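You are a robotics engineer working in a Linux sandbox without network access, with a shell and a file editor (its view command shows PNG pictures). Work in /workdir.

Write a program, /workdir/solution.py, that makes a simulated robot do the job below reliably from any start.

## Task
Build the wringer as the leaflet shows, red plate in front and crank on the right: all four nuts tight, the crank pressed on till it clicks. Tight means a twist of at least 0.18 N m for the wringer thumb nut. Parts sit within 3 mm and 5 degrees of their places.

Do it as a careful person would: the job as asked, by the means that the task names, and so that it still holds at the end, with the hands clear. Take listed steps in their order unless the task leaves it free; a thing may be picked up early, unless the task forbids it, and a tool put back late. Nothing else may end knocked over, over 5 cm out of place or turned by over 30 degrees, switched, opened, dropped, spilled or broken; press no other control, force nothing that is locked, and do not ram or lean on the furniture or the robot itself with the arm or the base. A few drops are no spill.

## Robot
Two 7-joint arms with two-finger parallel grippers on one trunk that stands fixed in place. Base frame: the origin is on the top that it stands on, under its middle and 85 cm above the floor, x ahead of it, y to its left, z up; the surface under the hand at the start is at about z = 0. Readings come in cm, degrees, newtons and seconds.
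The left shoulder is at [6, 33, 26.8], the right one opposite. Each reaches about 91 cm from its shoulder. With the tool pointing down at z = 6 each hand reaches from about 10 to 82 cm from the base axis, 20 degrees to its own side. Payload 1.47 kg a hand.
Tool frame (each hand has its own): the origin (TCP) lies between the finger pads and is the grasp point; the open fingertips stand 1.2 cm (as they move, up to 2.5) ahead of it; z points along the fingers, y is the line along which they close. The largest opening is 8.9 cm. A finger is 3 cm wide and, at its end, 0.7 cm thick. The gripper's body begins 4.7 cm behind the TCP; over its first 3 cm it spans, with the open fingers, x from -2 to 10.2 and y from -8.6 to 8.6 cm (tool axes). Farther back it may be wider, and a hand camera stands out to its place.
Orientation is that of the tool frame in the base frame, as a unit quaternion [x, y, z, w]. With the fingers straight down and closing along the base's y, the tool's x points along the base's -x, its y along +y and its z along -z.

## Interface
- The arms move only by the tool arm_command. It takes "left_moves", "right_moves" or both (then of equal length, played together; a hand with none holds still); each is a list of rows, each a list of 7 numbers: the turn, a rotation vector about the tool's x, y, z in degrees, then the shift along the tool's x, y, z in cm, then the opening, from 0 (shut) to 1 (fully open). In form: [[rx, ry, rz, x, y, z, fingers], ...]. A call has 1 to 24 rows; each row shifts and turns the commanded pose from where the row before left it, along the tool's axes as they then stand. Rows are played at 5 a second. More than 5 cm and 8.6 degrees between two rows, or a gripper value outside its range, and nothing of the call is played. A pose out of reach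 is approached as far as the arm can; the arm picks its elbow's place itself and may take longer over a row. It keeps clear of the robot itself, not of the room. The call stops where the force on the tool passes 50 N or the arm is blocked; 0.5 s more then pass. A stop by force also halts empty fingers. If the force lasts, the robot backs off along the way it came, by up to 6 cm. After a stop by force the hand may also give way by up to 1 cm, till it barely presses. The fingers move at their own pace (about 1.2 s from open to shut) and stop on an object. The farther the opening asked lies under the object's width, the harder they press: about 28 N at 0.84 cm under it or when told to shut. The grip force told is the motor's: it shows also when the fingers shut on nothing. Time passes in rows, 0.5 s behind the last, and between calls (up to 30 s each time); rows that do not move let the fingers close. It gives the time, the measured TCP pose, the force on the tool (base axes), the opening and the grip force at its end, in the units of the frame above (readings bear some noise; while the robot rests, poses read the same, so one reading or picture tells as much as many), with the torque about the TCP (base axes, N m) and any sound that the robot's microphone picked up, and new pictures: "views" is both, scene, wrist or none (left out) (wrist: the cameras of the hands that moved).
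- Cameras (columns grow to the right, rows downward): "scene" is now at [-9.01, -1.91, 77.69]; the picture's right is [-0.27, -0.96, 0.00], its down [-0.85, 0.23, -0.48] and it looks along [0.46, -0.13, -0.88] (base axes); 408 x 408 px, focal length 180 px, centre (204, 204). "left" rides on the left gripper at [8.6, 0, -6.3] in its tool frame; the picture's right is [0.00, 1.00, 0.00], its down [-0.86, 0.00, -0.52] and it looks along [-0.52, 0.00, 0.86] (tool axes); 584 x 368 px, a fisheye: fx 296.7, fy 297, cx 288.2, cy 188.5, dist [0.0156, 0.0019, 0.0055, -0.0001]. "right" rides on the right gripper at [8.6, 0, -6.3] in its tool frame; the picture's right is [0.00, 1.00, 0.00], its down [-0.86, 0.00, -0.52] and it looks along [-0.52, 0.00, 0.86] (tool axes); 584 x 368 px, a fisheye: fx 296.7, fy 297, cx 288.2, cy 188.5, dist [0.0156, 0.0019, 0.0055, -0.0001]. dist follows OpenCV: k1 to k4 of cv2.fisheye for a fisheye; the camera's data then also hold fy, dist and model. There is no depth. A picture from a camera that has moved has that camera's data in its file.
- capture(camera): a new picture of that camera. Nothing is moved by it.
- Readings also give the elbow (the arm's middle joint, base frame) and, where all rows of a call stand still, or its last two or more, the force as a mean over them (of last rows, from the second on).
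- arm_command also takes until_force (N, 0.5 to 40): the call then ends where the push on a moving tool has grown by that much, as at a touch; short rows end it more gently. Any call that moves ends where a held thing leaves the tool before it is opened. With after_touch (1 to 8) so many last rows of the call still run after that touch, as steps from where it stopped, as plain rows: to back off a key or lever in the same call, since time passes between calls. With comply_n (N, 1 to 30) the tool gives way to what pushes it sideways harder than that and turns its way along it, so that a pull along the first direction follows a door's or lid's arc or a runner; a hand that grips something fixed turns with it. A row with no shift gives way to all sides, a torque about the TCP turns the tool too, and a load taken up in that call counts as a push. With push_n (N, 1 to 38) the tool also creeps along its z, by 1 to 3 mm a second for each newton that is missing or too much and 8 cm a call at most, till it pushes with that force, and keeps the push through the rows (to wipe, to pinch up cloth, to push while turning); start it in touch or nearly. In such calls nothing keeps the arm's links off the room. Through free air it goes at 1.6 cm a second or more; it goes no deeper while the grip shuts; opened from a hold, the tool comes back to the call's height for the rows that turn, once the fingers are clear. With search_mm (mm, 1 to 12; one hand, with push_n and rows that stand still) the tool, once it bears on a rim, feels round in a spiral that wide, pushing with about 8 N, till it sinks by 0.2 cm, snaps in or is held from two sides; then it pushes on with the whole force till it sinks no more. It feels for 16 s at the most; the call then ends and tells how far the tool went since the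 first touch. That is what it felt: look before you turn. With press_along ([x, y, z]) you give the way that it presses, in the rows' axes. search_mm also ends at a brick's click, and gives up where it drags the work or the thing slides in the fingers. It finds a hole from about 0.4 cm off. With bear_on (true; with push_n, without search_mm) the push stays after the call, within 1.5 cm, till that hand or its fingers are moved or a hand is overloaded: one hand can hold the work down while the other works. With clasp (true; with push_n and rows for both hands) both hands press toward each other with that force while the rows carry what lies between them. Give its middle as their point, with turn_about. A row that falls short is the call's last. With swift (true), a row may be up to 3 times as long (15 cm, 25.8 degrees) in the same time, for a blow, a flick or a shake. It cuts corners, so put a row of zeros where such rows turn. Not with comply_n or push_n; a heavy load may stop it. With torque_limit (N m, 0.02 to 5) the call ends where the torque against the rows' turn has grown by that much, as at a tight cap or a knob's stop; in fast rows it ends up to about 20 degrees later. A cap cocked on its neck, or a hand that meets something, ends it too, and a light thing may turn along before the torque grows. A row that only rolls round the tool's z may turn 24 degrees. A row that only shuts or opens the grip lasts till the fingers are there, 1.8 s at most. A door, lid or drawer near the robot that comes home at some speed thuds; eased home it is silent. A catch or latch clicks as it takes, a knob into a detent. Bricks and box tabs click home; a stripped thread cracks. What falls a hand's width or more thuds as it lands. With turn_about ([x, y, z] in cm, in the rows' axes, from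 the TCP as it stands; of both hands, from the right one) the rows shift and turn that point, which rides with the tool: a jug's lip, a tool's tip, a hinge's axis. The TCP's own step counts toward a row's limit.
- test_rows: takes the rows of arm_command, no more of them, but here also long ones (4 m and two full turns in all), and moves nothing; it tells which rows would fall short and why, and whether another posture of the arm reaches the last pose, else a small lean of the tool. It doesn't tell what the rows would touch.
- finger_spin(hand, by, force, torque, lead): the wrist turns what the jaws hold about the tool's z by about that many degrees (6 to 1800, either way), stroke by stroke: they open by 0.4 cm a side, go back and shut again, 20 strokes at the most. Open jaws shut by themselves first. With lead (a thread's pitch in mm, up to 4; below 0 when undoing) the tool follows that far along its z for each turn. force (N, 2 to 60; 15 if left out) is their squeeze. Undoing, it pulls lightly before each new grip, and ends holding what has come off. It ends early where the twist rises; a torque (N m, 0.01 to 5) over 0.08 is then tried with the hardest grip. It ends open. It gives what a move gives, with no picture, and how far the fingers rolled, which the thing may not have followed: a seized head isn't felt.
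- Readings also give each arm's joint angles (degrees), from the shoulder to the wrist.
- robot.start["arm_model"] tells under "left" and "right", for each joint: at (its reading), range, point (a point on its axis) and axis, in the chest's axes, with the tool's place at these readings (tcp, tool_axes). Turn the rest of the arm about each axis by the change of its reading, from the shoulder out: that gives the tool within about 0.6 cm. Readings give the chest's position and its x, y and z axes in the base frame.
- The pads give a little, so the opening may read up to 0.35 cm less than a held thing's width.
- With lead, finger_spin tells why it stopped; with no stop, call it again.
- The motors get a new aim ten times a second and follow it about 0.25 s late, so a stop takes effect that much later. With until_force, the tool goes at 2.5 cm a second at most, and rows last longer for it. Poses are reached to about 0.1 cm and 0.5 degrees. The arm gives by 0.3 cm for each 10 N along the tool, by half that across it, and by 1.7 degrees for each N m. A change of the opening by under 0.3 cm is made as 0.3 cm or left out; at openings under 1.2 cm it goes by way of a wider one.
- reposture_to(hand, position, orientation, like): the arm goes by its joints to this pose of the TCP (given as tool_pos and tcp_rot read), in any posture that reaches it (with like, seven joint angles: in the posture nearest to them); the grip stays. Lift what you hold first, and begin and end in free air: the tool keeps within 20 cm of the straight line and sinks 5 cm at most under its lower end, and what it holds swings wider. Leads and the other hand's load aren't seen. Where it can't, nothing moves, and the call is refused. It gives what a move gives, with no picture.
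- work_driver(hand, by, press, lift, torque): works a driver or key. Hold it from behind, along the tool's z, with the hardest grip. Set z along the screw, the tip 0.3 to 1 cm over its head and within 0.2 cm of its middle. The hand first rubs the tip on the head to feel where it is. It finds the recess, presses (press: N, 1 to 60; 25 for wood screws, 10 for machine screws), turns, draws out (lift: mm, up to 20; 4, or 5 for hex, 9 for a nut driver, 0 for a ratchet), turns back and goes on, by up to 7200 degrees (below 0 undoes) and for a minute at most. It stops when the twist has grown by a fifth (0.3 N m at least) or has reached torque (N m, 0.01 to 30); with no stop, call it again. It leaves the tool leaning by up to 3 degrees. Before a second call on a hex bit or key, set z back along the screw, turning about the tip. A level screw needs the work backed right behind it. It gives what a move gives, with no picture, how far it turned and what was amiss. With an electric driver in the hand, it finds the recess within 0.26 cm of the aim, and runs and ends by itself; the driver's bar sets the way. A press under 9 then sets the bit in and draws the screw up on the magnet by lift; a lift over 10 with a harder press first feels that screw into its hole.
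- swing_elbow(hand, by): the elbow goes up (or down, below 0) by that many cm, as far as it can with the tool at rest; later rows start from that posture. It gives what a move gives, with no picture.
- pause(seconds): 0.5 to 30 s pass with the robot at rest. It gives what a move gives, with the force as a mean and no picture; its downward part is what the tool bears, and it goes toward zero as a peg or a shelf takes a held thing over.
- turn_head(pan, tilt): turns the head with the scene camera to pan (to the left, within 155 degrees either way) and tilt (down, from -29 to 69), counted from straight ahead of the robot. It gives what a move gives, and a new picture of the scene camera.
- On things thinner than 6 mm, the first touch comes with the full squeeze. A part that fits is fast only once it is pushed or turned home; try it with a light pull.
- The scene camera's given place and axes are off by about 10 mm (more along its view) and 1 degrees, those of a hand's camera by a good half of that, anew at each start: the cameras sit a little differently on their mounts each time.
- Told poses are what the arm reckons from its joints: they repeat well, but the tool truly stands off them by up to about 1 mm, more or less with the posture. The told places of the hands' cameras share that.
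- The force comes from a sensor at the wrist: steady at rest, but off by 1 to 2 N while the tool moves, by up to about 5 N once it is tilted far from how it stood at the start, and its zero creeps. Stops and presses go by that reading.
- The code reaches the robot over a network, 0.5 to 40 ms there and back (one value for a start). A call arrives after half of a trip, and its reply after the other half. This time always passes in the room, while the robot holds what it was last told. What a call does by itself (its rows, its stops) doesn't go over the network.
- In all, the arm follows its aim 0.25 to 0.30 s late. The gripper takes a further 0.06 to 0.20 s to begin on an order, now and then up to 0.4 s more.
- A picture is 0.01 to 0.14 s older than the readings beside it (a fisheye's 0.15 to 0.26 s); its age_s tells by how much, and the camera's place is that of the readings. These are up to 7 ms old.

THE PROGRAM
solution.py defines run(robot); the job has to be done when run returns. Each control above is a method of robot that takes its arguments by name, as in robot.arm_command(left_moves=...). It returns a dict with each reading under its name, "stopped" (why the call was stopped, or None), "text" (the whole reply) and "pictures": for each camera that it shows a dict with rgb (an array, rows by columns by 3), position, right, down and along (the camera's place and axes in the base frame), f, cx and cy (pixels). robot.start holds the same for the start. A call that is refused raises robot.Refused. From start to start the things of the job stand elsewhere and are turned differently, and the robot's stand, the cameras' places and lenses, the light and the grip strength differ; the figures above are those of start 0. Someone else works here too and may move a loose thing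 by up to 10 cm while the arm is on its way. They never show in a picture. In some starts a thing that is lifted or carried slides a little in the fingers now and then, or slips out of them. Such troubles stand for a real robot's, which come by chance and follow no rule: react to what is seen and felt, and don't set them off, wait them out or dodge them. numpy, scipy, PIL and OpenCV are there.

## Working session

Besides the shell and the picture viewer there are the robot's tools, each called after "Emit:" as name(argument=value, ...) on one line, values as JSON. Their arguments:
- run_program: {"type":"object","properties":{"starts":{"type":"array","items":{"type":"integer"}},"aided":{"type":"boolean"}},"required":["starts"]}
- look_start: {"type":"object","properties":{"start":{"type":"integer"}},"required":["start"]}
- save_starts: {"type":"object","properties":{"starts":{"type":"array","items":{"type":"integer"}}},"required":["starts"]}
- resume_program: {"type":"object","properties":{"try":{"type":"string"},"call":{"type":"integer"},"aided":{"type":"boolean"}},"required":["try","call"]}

Start 0 reads:
time: 0.0
left_tool_pos: [38.92, 4.38, 30.63]
left_tcp_rot: [0.002, 1.0, -0.001, 0.001]
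left_force: [0.0, 0.0, 0.0]
left_wrist_torque: [0.0, 0.0, 0.0]
left_finger_gap: 8.88
left_finger_force: 0.0
left_joint angles: [40.4, -8.5, 0.5, 113.3, 0.1, 75.1, -139.3]
left_elbow: [6.6, 32.4, 56.59]
right_tool_pos: [13.58, -72.29, 30.96]
right_tcp_rot: [-0.001, 1.0, 0.002, 0.0]
right_force: [0.0, 0.0, 0.0]
right_wrist_torque: [0.0, 0.0, 0.0]
right_finger_gap: 8.88
right_finger_force: 0.0
right_joint angles: [-76.6, -15.2, -2.1, 119.2, -0.5, 76.2, 101.4]
right_elbow: [5.21, -30.49, 56.5]
chest position: [-0.0, 0.02, 26.8]
chest axes: [[1.0, 0.0, 0.0], [0.0, 1.0, 0.0], [0.0, 0.0, 1.0]]
head pan, tilt: [-15.4, 61.3]
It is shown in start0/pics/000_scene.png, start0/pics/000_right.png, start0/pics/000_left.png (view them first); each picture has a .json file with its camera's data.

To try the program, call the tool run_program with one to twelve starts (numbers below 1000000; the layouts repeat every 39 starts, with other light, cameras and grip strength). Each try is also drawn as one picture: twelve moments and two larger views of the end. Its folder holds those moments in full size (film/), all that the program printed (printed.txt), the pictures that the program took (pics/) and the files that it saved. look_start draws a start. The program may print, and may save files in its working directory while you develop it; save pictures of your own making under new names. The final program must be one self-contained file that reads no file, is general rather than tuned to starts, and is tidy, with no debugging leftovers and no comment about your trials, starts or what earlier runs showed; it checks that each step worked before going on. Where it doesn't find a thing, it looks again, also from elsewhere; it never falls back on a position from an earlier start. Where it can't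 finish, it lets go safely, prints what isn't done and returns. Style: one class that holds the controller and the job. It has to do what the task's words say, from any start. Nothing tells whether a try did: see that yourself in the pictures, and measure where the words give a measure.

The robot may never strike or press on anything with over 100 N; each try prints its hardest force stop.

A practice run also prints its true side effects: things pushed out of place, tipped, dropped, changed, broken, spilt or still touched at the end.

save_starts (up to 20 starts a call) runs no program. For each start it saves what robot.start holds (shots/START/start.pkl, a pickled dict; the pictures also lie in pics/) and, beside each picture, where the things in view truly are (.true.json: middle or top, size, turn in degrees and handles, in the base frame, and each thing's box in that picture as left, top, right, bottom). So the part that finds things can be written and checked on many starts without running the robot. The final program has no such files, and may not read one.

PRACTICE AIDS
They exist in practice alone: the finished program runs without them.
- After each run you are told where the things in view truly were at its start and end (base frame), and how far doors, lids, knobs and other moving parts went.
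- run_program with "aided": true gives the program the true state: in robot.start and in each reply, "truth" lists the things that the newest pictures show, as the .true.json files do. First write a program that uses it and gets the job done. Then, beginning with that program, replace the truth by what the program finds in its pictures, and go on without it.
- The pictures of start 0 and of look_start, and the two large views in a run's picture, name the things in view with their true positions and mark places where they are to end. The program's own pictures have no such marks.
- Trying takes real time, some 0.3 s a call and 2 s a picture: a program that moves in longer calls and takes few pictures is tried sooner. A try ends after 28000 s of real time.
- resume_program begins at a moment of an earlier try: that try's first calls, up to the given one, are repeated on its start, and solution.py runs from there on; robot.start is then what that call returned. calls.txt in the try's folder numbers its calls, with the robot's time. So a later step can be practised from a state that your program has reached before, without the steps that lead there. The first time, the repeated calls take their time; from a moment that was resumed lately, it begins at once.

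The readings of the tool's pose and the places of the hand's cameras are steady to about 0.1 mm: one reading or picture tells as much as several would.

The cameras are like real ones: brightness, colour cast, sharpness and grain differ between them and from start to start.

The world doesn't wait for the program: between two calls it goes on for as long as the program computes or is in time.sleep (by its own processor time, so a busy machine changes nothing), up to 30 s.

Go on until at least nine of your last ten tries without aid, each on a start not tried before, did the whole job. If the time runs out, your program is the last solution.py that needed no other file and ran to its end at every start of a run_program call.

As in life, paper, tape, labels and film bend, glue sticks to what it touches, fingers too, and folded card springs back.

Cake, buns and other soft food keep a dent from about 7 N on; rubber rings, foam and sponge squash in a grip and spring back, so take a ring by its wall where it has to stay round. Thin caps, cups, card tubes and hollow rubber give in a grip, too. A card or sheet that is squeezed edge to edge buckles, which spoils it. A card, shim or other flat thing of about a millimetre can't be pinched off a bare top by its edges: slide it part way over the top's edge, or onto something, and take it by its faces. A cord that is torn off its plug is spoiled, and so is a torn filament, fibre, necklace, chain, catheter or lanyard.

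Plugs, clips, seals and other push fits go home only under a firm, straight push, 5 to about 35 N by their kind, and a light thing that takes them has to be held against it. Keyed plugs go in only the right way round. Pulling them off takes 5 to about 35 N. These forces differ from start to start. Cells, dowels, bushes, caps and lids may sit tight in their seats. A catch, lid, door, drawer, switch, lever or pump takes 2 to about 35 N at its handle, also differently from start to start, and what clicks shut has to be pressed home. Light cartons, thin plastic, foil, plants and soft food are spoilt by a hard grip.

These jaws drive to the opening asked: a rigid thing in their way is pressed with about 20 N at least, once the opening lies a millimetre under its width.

```bash
cd /workdir; ls -laR . | head -50; cat start0/pics/*.json; nproc; python3 -c "import cv2, scipy, numpy; print(cv2.__version__, scipy.__version__, numpy.__version__)"
```

```text
.:
total 16
drwxr-xr-x  4 agent agent 4096 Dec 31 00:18 .
drwxr-xr-x 22 root  root  4096 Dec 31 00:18 ..
drwxr-xr-x  2 agent agent 4096 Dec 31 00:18 pics
drwxr-xr-x  3 agent agent 4096 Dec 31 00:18 start0

./pics:
total 8
drwxr-xr-x 2 agent agent 4096 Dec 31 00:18 .
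drwxr-xr-x 4 agent agent 4096 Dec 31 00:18 ..

./start0:
total 12
drwxr-xr-x 3 agent agent 4096 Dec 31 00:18 .
drwxr-xr-x 4 agent agent 4096 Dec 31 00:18 ..
drwxr-xr-x 2 agent agent 4096 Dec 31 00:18 pics

./start0/pics:
total 984
drwxr-xr-x 2 agent agent   4096 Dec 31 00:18 .
drwxr-xr-x 3 agent agent   4096 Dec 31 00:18 ..
-rw-r--r-- 1 agent agent    267 Jan  1  1970 000_left.json
-rw-r--r-- 1 agent agent 345387 Jan  1  1970 000_left.png
-rw-r--r-- 1 agent agent    269 Jan  1  1970 000_right.json
-rw-r--r-- 1 agent agent 348936 Jan  1  1970 000_right.png
-rw-r--r-- 1 agent agent    195 Jan  1  1970 000_scene.json
-rw-r--r-- 1 agent agent 285620 Jan  1  1970 000_scene.png
{"position": [30.42, 4.48, 36.85], "right": [0.003, 1.0, -0.0016], "down": [0.8547, -0.0018, 0.5189], "along": [0.5189, -0.0029, -0.8547], "f": 296.7, "cx": 288.2, "cy": 188.5, "fy": 297.0, "dist": [0.0156, 0.0019, 0.0055, -0.0001], "model": "fisheye", "age_s": 0.23}{"position": [4.98, -72.31, 37.22], "right": [-0.0006, 1.0, 0.0045], "down": [0.8555, -0.0019, 0.5178], "along": [0.5178, 0.0041, -0.8555], "f": 296.7, "cx": 288.2, "cy": 188.5, "fy": 297.0, "dist": [0.0156, 0.0019, 0.0055, -0.0001], "model": "fisheye", "age_s": 0.203}{"position": [-9.01, -1.91, 77.69], "right": [-0.265, -0.9643, 0.0], "down": [-0.8455, 0.2324, -0.4808], "along": [0.4636, -0.1274, -0.8769], "f": 179.8, "cx": 204.0, "cy": 204.0, "age_s": 0.029}2
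4.12.0 1.16.1 2.3.5
```

View /workdir/start0/pics/000_scene.png

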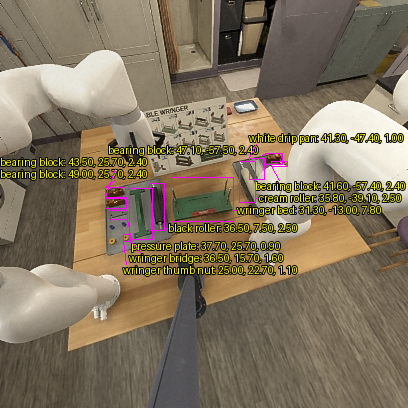

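View /workdir/start0/pics/000_left.png

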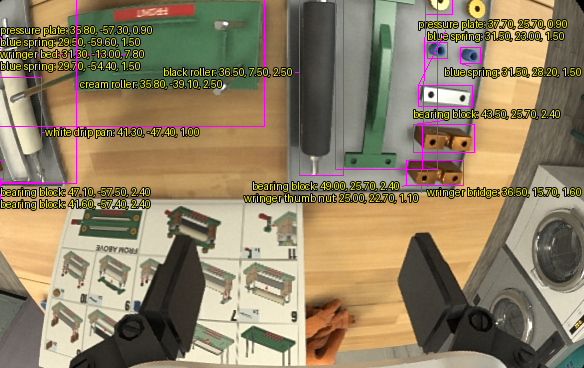

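View /workdir/start0/pics/000_right.png

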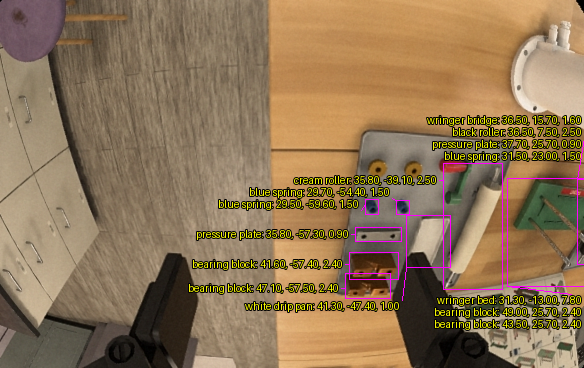

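Emit:
save_starts(starts=[0,1,2,3,4,5,6,7,8,9,10,11,12,13,14,15,16,17,18,19])

```text
shots/0: start.pkl, pics/000_scene.true.json, pics/000_right.true.json, pics/000_left.true.json
shots/1: start.pkl, pics/000_scene.true.json, pics/000_right.true.json, pics/000_left.true.json
shots/2: start.pkl, pics/000_scene.true.json, pics/000_right.true.json, pics/000_left.true.json
shots/3: start.pkl, pics/000_scene.true.json, pics/000_right.true.json, pics/000_left.true.json
shots/4: start.pkl, pics/000_scene.true.json, pics/000_right.true.json, pics/000_left.true.json
shots/5: start.pkl, pics/000_scene.true.json, pics/000_right.true.json, pics/000_left.true.json
shots/6: start.pkl, pics/000_scene.true.json, pics/000_right.true.json, pics/000_left.true.json
shots/7: start.pkl, pics/000_scene.true.json, pics/000_right.true.json, pics/000_left.true.json
shots/8: start.pkl, pics/000_scene.true.json, pics/000_right.true.json, pics/000_left.true.json
shots/9: start.pkl, pics/000_scene.true.json, pics/000_right.true.json, pics/000_left.true.json
shots/10: start.pkl, pics/000_scene.true.json, pics/000_right.true.json, pics/000_left.true.json
shots/11: start.pkl, pics/000_scene.true.json, pics/000_right.true.json, pics/000_left.true.json
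shots/12: start.pkl, pics/000_scene.true.json, pics/000_right.true.json, pics/000_left.true.json
shots/13: start.pkl, pics/000_scene.true.json, pics/000_right.true.json, pics/000_left.true.json
shots/14: start.pkl, pics/000_scene.true.json, pics/000_right.true.json, pics/000_left.true.json
shots/15: start.pkl, pics/000_scene.true.json, pics/000_right.true.json, pics/000_left.true.json
shots/16: start.pkl, pics/000_scene.true.json, pics/000_right.true.json, pics/000_left.true.json
shots/17: start.pkl, pics/000_scene.true.json, pics/000_right.true.json, pics/000_left.true.json
shots/18: start.pkl, pics/000_scene.true.json, pics/000_right.true.json, pics/000_left.true.json
shots/19: start.pkl, pics/000_scene.true.json, pics/000_right.true.json, pics/000_left.true.json
```

Emit:
look_start(start=1)

```text
time: 0.0
left_tool_pos: [39.0, 3.45, 32.04]
left_tcp_rot: [0.0, 1.0, 0.0, 0.0]
left_force: [0.0, 0.0, 0.0]
left_wrist_torque: [0.0, 0.0, 0.0]
left_finger_gap: 8.88
left_finger_force: 0.2
left_joint angles: [32.5, -7.2, 8.7, 109.6, 1.1, 77.6, -139.1]
left_elbow: [6.79, 31.49, 56.51]
right_tool_pos: [25.09, -68.19, 28.72]
right_tcp_rot: [0.0, 1.0, 0.0, 0.0]
right_force: [0.0, 0.0, 0.0]
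right_wrist_torque: [0.0, 0.0, 0.0]
right_finger_gap: 8.88
right_finger_force: 0.1
right_joint angles: [-64.1, -15.1, 2.3, 122.8, 0.6, 72.3, 117.9]
right_elbow: [5.11, -30.61, 56.51]
chest position: [-0.01, 0.0, 26.8]
chest axes: [[1.0, -0.0002, 0.0], [0.0002, 1.0, 0.0], [0.0, 0.0, 1.0]]
head pan, tilt: [-16.2, 59.1]
pictures: runs/002_start1/pics/000_scene.png, runs/002_start1/pics/000_right.png, runs/002_start1/pics/000_left.png
```

```bash
cd /workdir; ls shots/0 shots/0/pics; cat shots/0/pics/000_scene.true.json; echo; cat shots/0/pics/000_left.true.json; echo;  cat shots/0/pics/000_right.true.json; python3 -c "
import pickle
d=pickle.load(open('shots/0/start.pkl','rb'))
for k,v in d.items():
    if k!='pictures': print(k,':',v)
for k,v in d['pictures'].items(): print(k,{a:b for a,b in v.items() if a!='rgb'})
"
```

```text
shots/0:
pics
start.pkl

shots/0/pics:
000_left.json
000_left.png
000_left.true.json
000_right.json
000_right.png
000_right.true.json
000_scene.json
000_scene.png
000_scene.true.json
{"time_s": 0.0, "things": [{"name": "wringer bed", "centre": [31.3, -13.0, 7.8], "size": [27.0, 11.0, 15.6], "yaw": -95.0, "tilt": 0, "foot_top_z": [0.0, 15.6], "box": [171, 177, 233, 221]}, {"name": "bearing block", "centre": [49.0, 25.7, 2.4], "size": [2.0, 7.6, 3.9], "yaw": 0.0, "tilt": 0, "foot_top_z": [0.4, 4.3], "box": [105, 187, 125, 198]}, {"name": "blue spring", "centre": [31.5, 23.0, 1.5], "size": [1.7, 1.7, 2.2], "yaw": -90.0, "tilt": 0, "foot_top_z": [0.4, 2.6]}, {"name": "bearing block", "centre": [43.5, 25.7, 2.4], "size": [2.0, 7.6, 3.9], "yaw": 0.0, "tilt": 0, "foot_top_z": [0.4, 4.3], "box": [105, 197, 126, 208]}, {"name": "blue spring", "centre": [31.5, 28.2, 1.5], "size": [1.7, 1.7, 2.2], "yaw": -90.0, "tilt": 0, "foot_top_z": [0.4, 2.6]}, {"name":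 "pressure plate", "centre": [37.7, 25.7, 0.9], "size": [2.0, 7.6, 1.0], "yaw": 0.0, "tilt": 0, "foot_top_z": [0.4, 1.4], "box": [109, 210, 127, 219]}, {"name": "black roller", "centre": [36.5, 7.5, 2.5], "size": [3.8, 3.8, 25.6], "yaw": -90.0, "tilt": 90, "foot_top_z": [0.6, 4.4], "box": [149, 183, 164, 230]}, {"name": "bearing block", "centre": [47.1, -57.5, 2.4], "size": [2.0, 7.6, 3.9], "yaw": -1.0, "tilt": 0, "foot_top_z": [0.4, 4.3], "box": [265, 153, 282, 164]}, {"name": "blue spring", "centre": [29.7, -54.4, 1.5], "size": [1.7, 1.7, 2.2], "yaw": -91.0, "tilt": 0, "foot_top_z": [0.4, 2.6]}, {"name": "bearing block", "centre": [41.6, -57.4, 2.4], "size": [2.0, 7.6, 3.9], "yaw": -1.0, "tilt": 0, "foot_top_z": [0.4, 4.3], "box": [271, 161, 287, 166]}, {"name": "blue spring", "centre": [29.5, -59.6, 1.5], "size": [1.7, 1.7, 2.2], "yaw": -91.0, "tilt": 0, "foot_top_z": [0.4, 2.6]}, {"name": "pressure plate", "centre": [35.8, -57.3, 0.9], "size": [2.0, 7.6, 1.0], "yaw": -1.0, "tilt": 0, "foot_top_z": [0.4, 1.4]}, {"name": "cream roller", "centre": [35.8, -39.1, 2.5], "size": [3.8, 3.8, 28.3], "yaw": -91.0, "tilt": 90, "foot_top_z": [0.6, 4.4], "box": [239, 161, 255, 202]}, {"name": "white drip pan", "centre": [41.3, -47.4, 1.0], "size": [18.0, 5.6, 1.1], "yaw": -1.0, "tilt": 0, "foot_top_z": [0.4, 1.5], "box": [249, 158, 264, 179]}, {"name": "wringer bridge", "centre": [36.5, 15.7, 1.6], "size": [25.2, 7.6, 2.4], "yaw": 0.0, "tilt": 0, "foot_top_z": [0.4, 2.8], "box": [129, 188, 152, 239]}, {"name": "wringer thumb nut", "centre": [25.0, 22.7, 1.1], "size": [2.7, 2.7, 1.4], "yaw": -90.0, "tilt": 0, "foot_top_z": [0.4, 1.8], "box": [123, 234, 130, 241]}]}
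{"time_s": 0.0, "things": [{"name": "wringer bed", "centre": [31.3, -13.0, 7.8], "size": [27.0, 11.0, 15.6], "yaw": -95.0, "tilt": 0, "foot_top_z": [0.0, 15.6], "box": [-12, -16, 264, 126]}, {"name": "bearing block", "centre": [49.0, 25.7, 2.4], "size": [2.0, 7.6, 3.9], "yaw": 0.0, "tilt": 0, "foot_top_z": [0.4, 4.3], "box": [406, 160, 463, 185]}, {"name": "blue spring", "centre": [31.5, 23.0, 1.5], "size": [1.7, 1.7, 2.2], "yaw": -90.0, "tilt": 0, "foot_top_z": [0.4, 2.6], "box": [427, 42, 447, 58]}, {"name": "bearing block", "centre": [43.5, 25.7, 2.4], "size": [2.0, 7.6, 3.9], "yaw": 0.0, "tilt": 0, "foot_top_z": [0.4, 4.3], "box": [413, 124, 474, 152]}, {"name": "blue spring", "centre": [31.5, 28.2, 1.5], "size": [1.7, 1.7, 2.2], "yaw": -90.0, "tilt": 0, "foot_top_z": [0.4, 2.6], "box": [460, 47, 480, 63]}, {"name": "pressure plate", "centre": [37.7, 25.7, 0.9], "size": [2.0, 7.6, 1.0], "yaw": 0.0, "tilt": 0, "foot_top_z": [0.4, 1.4], "box": [418, 85, 472, 106]}, {"name": "black roller", "centre": [36.5, 7.5, 2.5], "size": [3.8, 3.8, 25.6], "yaw": -90.0, "tilt": 90, "foot_top_z": [0.6, 4.4], "box": [299, -27, 343, 175]}, {"name": "bearing block", "centre": [47.1, -57.5, 2.4], "size": [2.0, 7.6, 3.9], "yaw": -1.0, "tilt": 0, "foot_top_z": [0.4, 4.3], "box": [-32, 160, 3, 179]}, {"name": "blue spring", "centre": [29.7, -54.4, 1.5], "size": [1.7, 1.7, 2.2], "yaw": -91.0, "tilt": 0, "foot_top_z": [0.4, 2.6], "box": [-39, 76, -24, 91]}, {"name": "bearing block", "centre": [41.6, -57.4, 2.4], "size": [2.0, 7.6, 3.9], "yaw": -1.0, "tilt": 0, "foot_top_z": [0.4, 4.3], "box": [-41, 134, -5, 156]}, {"name": "blue spring", "centre": [29.5, -59.6, 1.5], "size": [1.7, 1.7, 2.2], "yaw": -91.0, "tilt": 0, "foot_top_z": [0.4, 2.6], "box": [-52, 80, -37, 95]}, {"name": "pressure plate",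 "centre": [35.8, -57.3, 0.9], "size": [2.0, 7.6, 1.0], "yaw": -1.0, "tilt": 0, "foot_top_z": [0.4, 1.4], "box": [-41, 106, -13, 125]}, {"name": "cream roller", "centre": [35.8, -39.1, 2.5], "size": [3.8, 3.8, 28.3], "yaw": -91.0, "tilt": 90, "foot_top_z": [0.6, 4.4], "box": [-24, -10, 76, 183]}, {"name": "white drip pan", "centre": [41.3, -47.4, 1.0], "size": [18.0, 5.6, 1.1], "yaw": -1.0, "tilt": 0, "foot_top_z": [0.4, 1.5], "box": [-23, 77, 41, 182]}, {"name": "wringer bridge", "centre": [36.5, 15.7, 1.6], "size": [25.2, 7.6, 2.4], "yaw": 0.0, "tilt": 0, "foot_top_z": [0.4, 2.8], "box": [335, -22, 437, 169]}, {"name": "wringer thumb nut", "centre": [25.0, 22.7, 1.1], "size": [2.7, 2.7, 1.4], "yaw": -90.0, "tilt": 0, "foot_top_z": [0.4, 1.8], "box": [425, -13, 452, 14]}]}
{"time_s": 0.0, "things": [{"name": "wringer bed", "centre": [31.3, -13.0, 7.8], "size": [27.0, 11.0, 15.6], "yaw": -95.0, "tilt": 0, "foot_top_z": [0.0, 15.6], "box": [507, 178, 636, 286]}, {"name": "bearing block", "centre": [49.0, 25.7, 2.4], "size": [2.0, 7.6, 3.9], "yaw": 0.0, "tilt": 0, "foot_top_z": [0.4, 4.3], "box": [597, 245, 620, 265]}, {"name": "blue spring", "centre": [31.5, 23.0, 1.5], "size": [1.7, 1.7, 2.2], "yaw": -90.0, "tilt": 0, "foot_top_z": [0.4, 2.6], "box": [628, 200, 631, 207]}, {"name": "bearing block", "centre": [43.5, 25.7, 2.4], "size": [2.0, 7.6, 3.9], "yaw": 0.0, "tilt": 0, "foot_top_z": [0.4, 4.3], "box": [606, 231, 630, 250]}, {"name": "blue spring", "centre": [31.5, 28.2, 1.5], "size": [1.7, 1.7, 2.2], "yaw": -90.0, "tilt": 0, "foot_top_z": [0.4, 2.6]}, {"name": "pressure plate", "centre": [37.7, 25.7, 0.9], "size": [2.0, 7.6, 1.0], "yaw": 0.0, "tilt": 0, "foot_top_z": [0.4, 1.4], "box": [617, 217, 630, 226]}, {"name": "black roller", "centre": [36.5, 7.5, 2.5], "size":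 [3.8, 3.8, 25.6], "yaw": -90.0, "tilt": 90, "foot_top_z": [0.6, 4.4], "box": [577, 179, 625, 264]}, {"name": "bearing block", "centre": [47.1, -57.5, 2.4], "size": [2.0, 7.6, 3.9], "yaw": -1.0, "tilt": 0, "foot_top_z": [0.4, 4.3], "box": [345, 273, 390, 298]}, {"name": "blue spring", "centre": [29.7, -54.4, 1.5], "size": [1.7, 1.7, 2.2], "yaw": -91.0, "tilt": 0, "foot_top_z": [0.4, 2.6], "box": [396, 200, 409, 214]}, {"name": "bearing block", "centre": [41.6, -57.4, 2.4], "size": [2.0, 7.6, 3.9], "yaw": -1.0, "tilt": 0, "foot_top_z": [0.4, 4.3], "box": [349, 252, 398, 279]}, {"name": "blue spring", "centre": [29.5, -59.6, 1.5], "size": [1.7, 1.7, 2.2], "yaw": -91.0, "tilt": 0, "foot_top_z": [0.4, 2.6], "box": [365, 199, 378, 214]}, {"name": "pressure plate", "centre": [35.8, -57.3, 0.9], "size": [2.0, 7.6, 1.0], "yaw": -1.0, "tilt": 0, "foot_top_z": [0.4, 1.4], "box": [355, 227, 401, 241]}, {"name": "cream roller", "centre": [35.8, -39.1, 2.5], "size": [3.8, 3.8, 28.3], "yaw": -91.0, "tilt": 90, "foot_top_z": [0.6, 4.4], "box": [443, 163, 502, 289]}, {"name": "white drip pan", "centre": [41.3, -47.4, 1.0], "size": [18.0, 5.6, 1.1], "yaw": -1.0, "tilt": 0, "foot_top_z": [0.4, 1.5], "box": [406, 215, 450, 267]}, {"name": "wringer bridge", "centre": [36.5, 15.7, 1.6], "size": [25.2, 7.6, 2.4], "yaw": 0.0, "tilt": 0, "foot_top_z": [0.4, 2.8], "box": [591, 177, 636, 255]}, {"name": "wringer thumb nut", "centre": [25.0, 22.7, 1.1], "size": [2.7, 2.7, 1.4], "yaw": -90.0, "tilt": 0, "foot_top_z": [0.4, 1.8]}]}stopped : None
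text : time: 0.0
left_tool_pos: [38.92, 4.38, 30.63]
left_tcp_rot: [0.002, 1.0, -0.001, 0.001]
left_force: [0.0, 0.0, 0.0]
left_wrist_torque: [0.0, 0.0, 0.0]
left_finger_gap: 8.88
left_finger_force: 0.0
left_joint angles: [40.4, -8.5, 0.5, 113.3, 0.1, 75.1, -139.3]
left_elbow: [6.6, 32.4, 56.59]
right_tool_pos: [13.58, -72.29, 30.96]
right_tcp_rot: [-0.001, 1.0, 0.002, 0.0]
right_force: [0.0, 0.0, 0.0]
right_wrist_torque: [0.0, 0.0, 0.0]
right_finger_gap: 8.88
right_finger_force: 0.0
right_joint angles: [-76.6, -15.2, -2.1, 119.2, -0.5, 76.2, 101.4]
right_elbow: [5.21, -30.49, 56.5]
chest position: [-0.0, 0.02, 26.8]
chest axes: [[1.0, 0.0, 0.0], [0.0, 1.0, 0.0], [0.0, 0.0, 1.0]]
head pan, tilt: [-15.4, 61.3]
time : 0.0
left_tool_pos : [38.92, 4.38, 30.63]
left_tcp_rot : [0.002, 1.0, -0.001, 0.001]
left_force : [0.0, 0.0, 0.0]
left_wrist_torque : [0.0, 0.0, 0.0]
left_finger_gap : 8.88
left_finger_force : 0.0
left_joint angles : [40.4, -8.5, 0.5, 113.3, 0.1, 75.1, -139.3]
left_elbow : [6.6, 32.4, 56.59]
right_tool_pos : [13.58, -72.29, 30.96]
right_tcp_rot : [-0.001, 1.0, 0.002, 0.0]
right_force : [0.0, 0.0, 0.0]
right_wrist_torque : [0.0, 0.0, 0.0]
right_finger_gap : 8.88
right_finger_force : 0.0
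right_joint angles : [-76.6, -15.2, -2.1, 119.2, -0.5, 76.2, 101.4]
right_elbow : [5.21, -30.49, 56.5]
chest position : [-0.0, 0.02, 26.8]
chest axes : [[1.0, 0.0, 0.0], [0.0, 1.0, 0.0], [0.0, 0.0, 1.0]]
head pan, tilt : [-15.4, 61.3]
arm_model : {'left': {'at': [40.41, -8.49, 0.52, 113.27, 0.12, 75.09, -139.26], 'range': [[-175.0, 175.0], [-116.0, 118.0], [-175.0, 175.0], [-3.0, 181.0], [-175.0, 175.0], [-95.0, 178.0], [-175.0, 175.0]], 'point': [[6.0, 33.0, 0.0], [6.0, 33.0, 0.0], [2.71, 35.8, 28.98], [6.63, 32.4, 29.76], [33.14, 9.41, 28.51], [33.14, 9.41, 28.51], [38.9, 4.42, 18.83]], 'axis': [[0.0, 0.0, -1.0], [0.6483, 0.7614, 0.0], [0.1124, -0.0957, -0.989], [0.6551, 0.7555, 0.0014], [-0.7307, 0.6332, 0.2551], [0.6548, 0.7558, -0.0006], [-0.0013, 0.0019, 1.0]], 'slides': [False, False, False, False, False, False, False], 'tcp': [38.92, 4.39, 3.85], 'tool_axes': [[-1.0, 0.0029, -0.0013], [0.0029, 1.0, -0.0019], [0.0013, -0.0019, -1.0]]}, 'right': {'at': [-76.64, -15.19, -2.14, 119.21, -0.54, 76.19, 101.37], 'range': [[-175.0, 175.0], [-116.0, 118.0], [-175.0, 175.0], [-3.0, 181.0], [-175.0, 175.0], [-95.0, 178.0], [-175.0, 175.0]], 'point': [[6.0, -33.0, 0.0], [6.0, -33.0, 0.0], [4.23, -25.53, 28.28], [5.2, -30.5, 29.65], [12.09, -64.93, 28.87], [12.09, -64.93, 28.87], [13.59, -72.34, 19.14]], 'axis': [[0.0, 0.0, 1.0], [0.973, 0.231, 0.0], [-0.0605, 0.255, 0.965], [0.9806, 0.1958, 0.0098], [0.1923, -0.951, -0.2424], [0.9802, 0.198, 0.0006], [-0.0002, 0.0038, -1.0]], 'slides': [False, False, False, False, False, False, False], 'tcp': [13.59, -72.28, 4.16], 'tool_axes': [[-1.0, -0.0009, 0.0002], [-0.0009, 1.0, 0.0038], [-0.0002, 0.0038, -1.0]]}}
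scene {'position': array([-9.01, -1.91, 77.69]), 'right': array([-0.265 , -0.9643,  0.    ]), 'down': array([-0.8455,  0.2324, -0.4808]), 'along': array([ 0.4636, -0.1274, -0.8769]), 'f': 179.8, 'cx': 204.0, 'cy': 204.0, 'age_s': 0.029}
right {'position': array([  4.98, -72.31,  37.22]), 'right': array([-6.0e-04,  1.0e+00,  4.5e-03]), 'down': array([ 0.8555, -0.0019,  0.5178]), 'along': array([ 0.5178,  0.0041, -0.8555]), 'f': 296.7, 'cx': 288.2, 'cy': 188.5, 'fy': 297.0, 'dist': array([ 0.0156,  0.0019,  0.0055, -0.0001]), 'model': 'fisheye', 'age_s': 0.203}
left {'position': array([30.42,  4.48, 36.85]), 'right': array([ 0.003 ,  1.    , -0.0016]), 'down': array([ 0.8547, -0.0018,  0.5189]), 'along': array([ 0.5189, -0.0029, -0.8547]), 'f': 296.7, 'cx': 288.2, 'cy': 188.5, 'fy': 297.0, 'dist': array([ 0.0156,  0.0019,  0.0055, -0.0001]), 'model': 'fisheye', 'age_s': 0.23}
```

View /workdir/runs/002_start1/pics/000_scene.png

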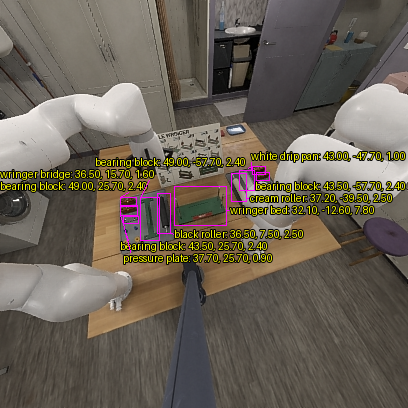

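Emit:
save_starts(starts=[20,21,22,23,24,25,26,27,28,29,30,31,32,33,34,35,36,37,38,39])

```text
shots/20: start.pkl, pics/000_scene.true.json, pics/000_right.true.json, pics/000_left.true.json
shots/21: start.pkl, pics/000_scene.true.json, pics/000_right.true.json, pics/000_left.true.json
shots/22: start.pkl, pics/000_scene.true.json, pics/000_right.true.json, pics/000_left.true.json
shots/23: start.pkl, pics/000_scene.true.json, pics/000_right.true.json, pics/000_left.true.json
shots/24: start.pkl, pics/000_scene.true.json, pics/000_right.true.json, pics/000_left.true.json
shots/25: start.pkl, pics/000_scene.true.json, pics/000_right.true.json, pics/000_left.true.json
shots/26: start.pkl, pics/000_scene.true.json, pics/000_right.true.json, pics/000_left.true.json
shots/27: start.pkl, pics/000_scene.true.json, pics/000_right.true.json, pics/000_left.true.json
shots/28: start.pkl, pics/000_scene.true.json, pics/000_right.true.json, pics/000_left.true.json
shots/29: start.pkl, pics/000_scene.true.json, pics/000_right.true.json, pics/000_left.true.json
shots/30: start.pkl, pics/000_scene.true.json, pics/000_right.true.json, pics/000_left.true.json
shots/31: start.pkl, pics/000_scene.true.json, pics/000_right.true.json, pics/000_left.true.json
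shots/32: start.pkl, pics/000_scene.true.json, pics/000_right.true.json, pics/000_left.true.json
shots/33: start.pkl, pics/000_scene.true.json, pics/000_right.true.json, pics/000_left.true.json
shots/34: start.pkl, pics/000_scene.true.json, pics/000_right.true.json, pics/000_left.true.json
shots/35: start.pkl, pics/000_scene.true.json, pics/000_right.true.json, pics/000_left.true.json
shots/36: start.pkl, pics/000_scene.true.json, pics/000_right.true.json, pics/000_left.true.json
shots/37: start.pkl, pics/000_scene.true.json, pics/000_right.true.json, pics/000_left.true.json
shots/38: start.pkl, pics/000_scene.true.json, pics/000_right.true.json, pics/000_left.true.json
shots/39: start.pkl, pics/000_scene.true.json, pics/000_right.true.json, pics/000_left.true.json
```

```bash
cd /workdir; cat > tab.py <<'E'
import json,glob,pickle
for s in range(40):
    th={}
    for c in ['scene','left','right']:
        for t in json.load(open(f'shots/{s}/pics/000_{c}.true.json'))['things']:
            th[(t['name'],tuple(t['centre']))]=t
    d=pickle.load(open(f'shots/{s}/start.pkl','rb'))
    out=[]
    for n in ['wringer bed','black roller','wringer bridge','cream roller','white drip pan']:
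        for k,t in th.items():
            if k[0]==n: out.append(f"{n.split()[0][:3]+n.split()[1][:3]} {t['centre'][:2]} {t['yaw']}")
    print(s,len(th),' | '.join(out), d['left_tool_pos'], d['right_tool_pos'])
names={}
for f in glob.glob('shots/*/pics/*.true.json'):
    for t in json.load(open(f))['things']:
        names.setdefault(t['name'],set()).add(tuple(t['size']))
print(names)
E
python3 tab.py
```

```text
0 16 wribed [31.3, -13.0] -95.0 | blarol [36.5, 7.5] -90.0 | wribri [36.5, 15.7] 0.0 | crerol [35.8, -39.1] -91.0 | whidri [41.3, -47.4] -1.0 [38.92, 4.38, 30.63] [13.58, -72.29, 30.96]
1 16 wribed [32.1, -12.6] -90.0 | blarol [36.5, 7.5] -90.0 | wribri [36.5, 15.7] 0.0 | crerol [37.2, -39.5] -90.0 | whidri [43.0, -47.7] 0.0 [39.0, 3.45, 32.04] [25.09, -68.19, 28.72]
2 16 wribed [32.0, -8.5] -90.0 | blarol [36.5, 12.5] -90.0 | wribri [36.5, 20.7] 0.0 | crerol [37.3, -34.5] -90.0 | whidri [43.0, -42.7] 0.0 [38.2, 8.67, 28.89] [29.81, -65.23, 30.26]
3 16 wribed [32.9, -13.7] -92.0 | blarol [36.5, 7.5] -90.0 | wribri [36.5, 15.7] 0.0 | crerol [37.2, -39.5] -90.0 | whidri [43.0, -47.7] 0.0 [39.02, 3.42, 28.96] [36.1, -28.98, 34.96]
4 16 wribed [31.7, -14.0] -90.0 | blarol [36.5, 7.5] -90.0 | wribri [36.5, 15.7] 0.0 | crerol [35.6, -38.8] -89.0 | whidri [41.5, -46.9] 1.0 [49.27, 2.69, 30.03] [24.73, -68.43, 32.79]
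5 16 wribed [31.7, -13.3] -88.0 | blarol [36.5, 7.5] -90.0 | wribri [36.5, 15.7] 0.0 | crerol [37.3, -39.5] -90.0 | whidri [43.0, -47.7] 0.0 [38.65, 6.26, 31.04] [24.83, -68.33, 27.73]
6 16 wribed [29.6, -12.9] -88.0 | blarol [36.5, 7.5] -90.0 | wribri [36.5, 15.7] 0.0 | crerol [37.2, -39.5] -90.0 | whidri [43.0, -47.7] 0.0 [38.69, 5.92, 32.88] [13.38, -72.36, 35.57]
7 16 wribed [31.8, -18.8] -96.0 | blarol [36.5, 2.5] -90.0 | wribri [36.5, 10.7] 0.0 | crerol [37.2, -44.5] -90.0 | whidri [43.0, -52.7] 0.0 [46.26, 2.01, 31.65] [8.91, -72.93, 28.6]
8 16 wribed [32.0, -13.5] -90.0 | blarol [36.5, 7.5] -90.0 | wribri [36.5, 15.7] 0.0 | crerol [36.5, -38.9] -89.0 | whidri [42.5, -47.0] 1.0 [45.9, 6.02, 25.52] [37.23, -27.52, 30.18]
9 16 wribed [32.0, -13.5] -90.0 | blarol [36.5, 7.5] -90.0 | wribri [36.5, 15.7] 0.0 | crerol [37.2, -39.5] -90.0 | whidri [43.0, -47.7] 0.0 [38.86, 4.51, 33.27] [24.79, -68.38, 29.09]
10 16 wribed [29.8, -13.2] -86.0 | blarol [36.5, 7.5] -90.0 | wribri [36.5, 15.7] 0.0 | crerol [37.3, -39.5] -90.0 | whidri [43.0, -47.7] 0.0 [46.31, -0.13, 35.4] [24.62, -68.46, 32.28]
11 16 wribed [32.2, -8.0] -86.0 | blarol [36.5, 12.5] -90.0 | wribri [36.5, 20.7] 0.0 | crerol [36.0, -34.0] -87.0 | whidri [42.2, -41.9] 3.0 [38.83, 4.99, 29.64] [40.72, -21.94, 30.7]
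12 16 wribed [32.5, -13.3] -88.0 | blarol [36.5, 7.5] -90.0 | wribri [36.5, 15.7] 0.0 | crerol [37.0, -39.3] -91.0 | whidri [42.6, -47.6] -1.0 [46.25, 0.97, 30.27] [41.03, -33.5, 25.2]
13 16 wribed [31.8, -8.9] -89.0 | blarol [36.5, 12.5] -90.0 | wribri [36.5, 20.7] 0.0 | crerol [37.2, -34.5] -90.0 | whidri [43.0, -42.7] 0.0 [44.1, 14.02, 26.26] [36.48, -28.5, 34.07]
14 16 wribed [32.0, -8.5] -90.0 | blarol [36.5, 12.5] -90.0 | wribri [36.5, 20.7] 0.0 | crerol [35.3, -33.9] -87.0 | whidri [41.4, -41.8] 3.0 [37.98, 9.55, 28.99] [38.14, -26.19, 30.21]
15 16 wribed [30.9, -12.7] -92.0 | blarol [36.5, 7.5] -90.0 | wribri [36.5, 15.7] 0.0 | crerol [37.3, -39.5] -90.0 | whidri [43.0, -47.7] 0.0 [46.24, -0.69, 25.87] [24.95, -68.32, 34.11]
16 16 wribed [32.0, -13.5] -90.0 | blarol [36.5, 7.5] -90.0 | wribri [36.5, 15.7] 0.0 | crerol [37.3, -39.5] -90.0 | whidri [43.0, -47.7] 0.0 [38.74, 5.65, 29.05] [49.72, -42.19, 25.22]
17 16 wribed [30.5, -18.4] -93.0 | blarol [36.5, 2.5] -90.0 | wribri [36.5, 10.7] 0.0 | crerol [37.3, -44.5] -90.0 | whidri [43.0, -52.7] 0.0 [46.24, 1.05, 28.06] [7.92, -72.97, 32.97]
18 16 wribed [30.7, -13.8] -100.0 | blarol [36.5, 7.5] -90.0 | wribri [36.5, 15.7] 0.0 | crerol [37.2, -39.5] -90.0 | whidri [43.0, -47.7] 0.0 [39.03, 3.3, 30.21] [35.15, -30.0, 32.47]
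19 16 wribed [31.9, -13.7] -96.0 | blarol [36.5, 7.5] -90.0 | wribri [36.5, 15.7] 0.0 | crerol [36.3, -38.5] -89.0 | whidri [42.2, -46.6] 1.0 [46.05, 4.66, 25.74] [24.92, -68.25, 24.89]
20 16 wribed [32.0, -13.5] -90.0 | blarol [36.5, 7.5] -90.0 | wribri [36.5, 15.7] 0.0 | crerol [37.2, -39.5] -90.0 | whidri [43.0, -47.7] 0.0 [46.23, 2.27, 30.72] [25.99, -67.71, 28.8]
21 16 wribed [32.3, -13.1] -90.0 | blarol [36.5, 7.5] -90.0 | wribri [36.5, 15.7] 0.0 | crerol [37.3, -39.5] -90.0 | whidri [43.0, -47.7] 0.0 [38.94, 4.37, 29.71] [37.33, -39.16, 30.28]
22 16 wribed [32.0, -13.5] -90.0 | blarol [36.5, 7.5] -90.0 | wribri [36.5, 15.7] 0.0 | crerol [36.0, -39.0] -88.0 | whidri [42.0, -46.9] 2.0 [52.35, 3.38, 32.7] [13.55, -72.36, 31.73]
23 16 wribed [32.0, -8.5] -90.0 | blarol [36.5, 12.5] -90.0 | wribri [36.5, 20.7] 0.0 | crerol [37.2, -34.5] -90.0 | whidri [43.0, -42.7] 0.0 [37.97, 9.57, 30.38] [39.61, -24.02, 27.13]
24 16 wribed [30.0, -13.9] -96.0 | blarol [36.5, 7.5] -90.0 | wribri [36.5, 15.7] 0.0 | crerol [37.1, -38.7] -90.0 | whidri [42.9, -46.9] 0.0 [38.54, 6.43, 31.14] [25.3, -68.09, 32.27]
25 16 wribed [31.6, -8.3] -93.0 | blarol [36.5, 12.5] -90.0 | wribri [36.5, 20.7] 0.0 | crerol [35.6, -33.8] -91.0 | whidri [41.2, -42.1] -1.0 [38.51, 7.14, 28.19] [32.6, -21.75, 35.71]
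26 16 wribed [30.4, -13.0] -85.0 | blarol [36.5, 7.5] -90.0 | wribri [36.5, 15.7] 0.0 | crerol [37.2, -39.5] -90.0 | whidri [43.0, -47.7] 0.0 [50.52, 3.17, 35.34] [13.46, -72.34, 26.12]
27 16 wribed [30.9, -13.5] -90.0 | blarol [36.5, 7.5] -90.0 | wribri [36.5, 15.7] 0.0 | crerol [37.2, -39.5] -90.0 | whidri [43.0, -47.7] 0.0 [45.91, 5.87, 24.7] [24.72, -68.41, 32.73]
28 16 wribed [31.4, -13.8] -90.0 | blarol [36.5, 7.5] -90.0 | wribri [36.5, 15.7] 0.0 | crerol [37.3, -39.5] -90.0 | whidri [43.0, -47.7] 0.0 [50.92, 2.97, 28.85] [24.67, -68.45, 34.32]
29 16 wribed [32.0, -8.5] -90.0 | blarol [36.5, 12.5] -90.0 | wribri [36.5, 20.7] 0.0 | crerol [37.2, -34.5] -90.0 | whidri [43.0, -42.7] 0.0 [43.6, 15.57, 28.7] [40.51, -22.37, 26.87]
30 16 wribed [30.6, -8.2] -85.0 | blarol [36.5, 12.5] -90.0 | wribri [36.5, 20.7] 0.0 | crerol [36.1, -34.1] -90.0 | whidri [41.8, -42.3] 0.0 [37.35, 11.76, 31.64] [38.29, -25.96, 31.78]
31 16 wribed [29.9, -13.4] -85.0 | blarol [36.5, 7.5] -90.0 | wribri [36.5, 15.7] 0.0 | crerol [37.0, -39.1] -91.0 | whidri [42.7, -47.4] -1.0 [38.76, 5.54, 30.0] [13.39, -72.38, 34.14]
32 16 wribed [31.8, -8.7] -91.0 | blarol [36.5, 12.5] -90.0 | wribri [36.5, 20.7] 0.0 | crerol [35.8, -34.5] -90.0 | whidri [41.5, -42.7] 0.0 [45.92, 5.8, 22.66] [36.76, -28.16, 33.96]
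33 16 wribed [31.9, -13.4] -84.0 | blarol [36.5, 7.5] -90.0 | wribri [36.5, 15.7] 0.0 | crerol [37.3, -39.5] -90.0 | whidri [43.0, -47.7] 0.0 [46.23, 3.01, 30.09] [24.81, -68.38, 27.5]
34 16 wribed [31.1, -13.5] -82.0 | blarol [36.5, 7.5] -90.0 | wribri [36.5, 15.7] 0.0 | crerol [36.3, -39.5] -93.0 | whidri [41.7, -48.0] -3.0 [46.22, 2.42, 29.08] [35.88, -29.27, 31.78]
35 16 wribed [29.9, -13.9] -91.0 | blarol [36.5, 7.5] -90.0 | wribri [36.5, 15.7] 0.0 | crerol [37.2, -39.5] -90.0 | whidri [43.0, -47.7] 0.0 [51.45, 0.4, 27.58] [36.17, -28.88, 34.09]
36 16 wribed [29.4, -13.6] -94.0 | blarol [36.5, 7.5] -90.0 | wribri [36.5, 15.7] 0.0 | crerol [37.3, -39.5] -90.0 | whidri [43.0, -47.7] 0.0 [38.91, 4.35, 30.18] [24.53, -68.55, 28.7]
37 16 wribed [32.0, -13.5] -90.0 | blarol [36.5, 7.5] -90.0 | wribri [36.5, 15.7] 0.0 | crerol [36.4, -39.2] -89.0 | whidri [42.2, -47.3] 1.0 [46.27, -1.31, 27.14] [24.81, -68.38, 29.27]
38 16 wribed [29.4, -8.3] -93.0 | blarol [36.5, 12.5] -90.0 | wribri [36.5, 20.7] 0.0 | crerol [37.2, -34.5] -90.0 | whidri [43.0, -42.7] 0.0 [51.93, 6.84, 26.93] [47.48, -30.51, 26.45]
39 16 wribed [31.3, -13.0] -95.0 | blarol [36.5, 7.5] -90.0 | wribri [36.5, 15.7] 0.0 | crerol [35.8, -39.1] -91.0 | whidri [41.3, -47.4] -1.0 [38.72, 5.73, 31.83] [49.33, -43.31, 29.69]
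{'wringer bed': {(27.0, 11.0, 15.6)}, 'bearing block': {(2.0, 7.6, 3.9)}, 'blue spring': {(1.7, 1.7, 2.2)}, 'pressure plate': {(2.0, 7.6, 1.0)}, 'black roller': {(3.8, 3.8, 25.6)}, 'cream roller': {(3.8, 3.8, 28.3)}, 'white drip pan': {(18.0, 5.6, 1.1)}, 'wringer bridge': {(25.2, 7.6, 2.4)}, 'wringer thumb nut': {(2.7, 2.7, 1.4)}}
```

```bash
cd /workdir; mkdir -p v; python3 -c "
from PIL import Image
im=Image.open('shots/0/pics/000_scene.png').crop((90,80,310,280)).resize((1100,1000),Image.LANCZOS); im.save('v/a.png')
im=Image.open('shots/4/pics/000_left.png').rotate(180).resize((1460,920),Image.LANCZOS); im.save('v/b.png')
im=Image.open('shots/12/pics/000_right.png').rotate(180).resize((1460,920),Image.LANCZOS); im.save('v/c.png')
"
```

```text
(no output)
```

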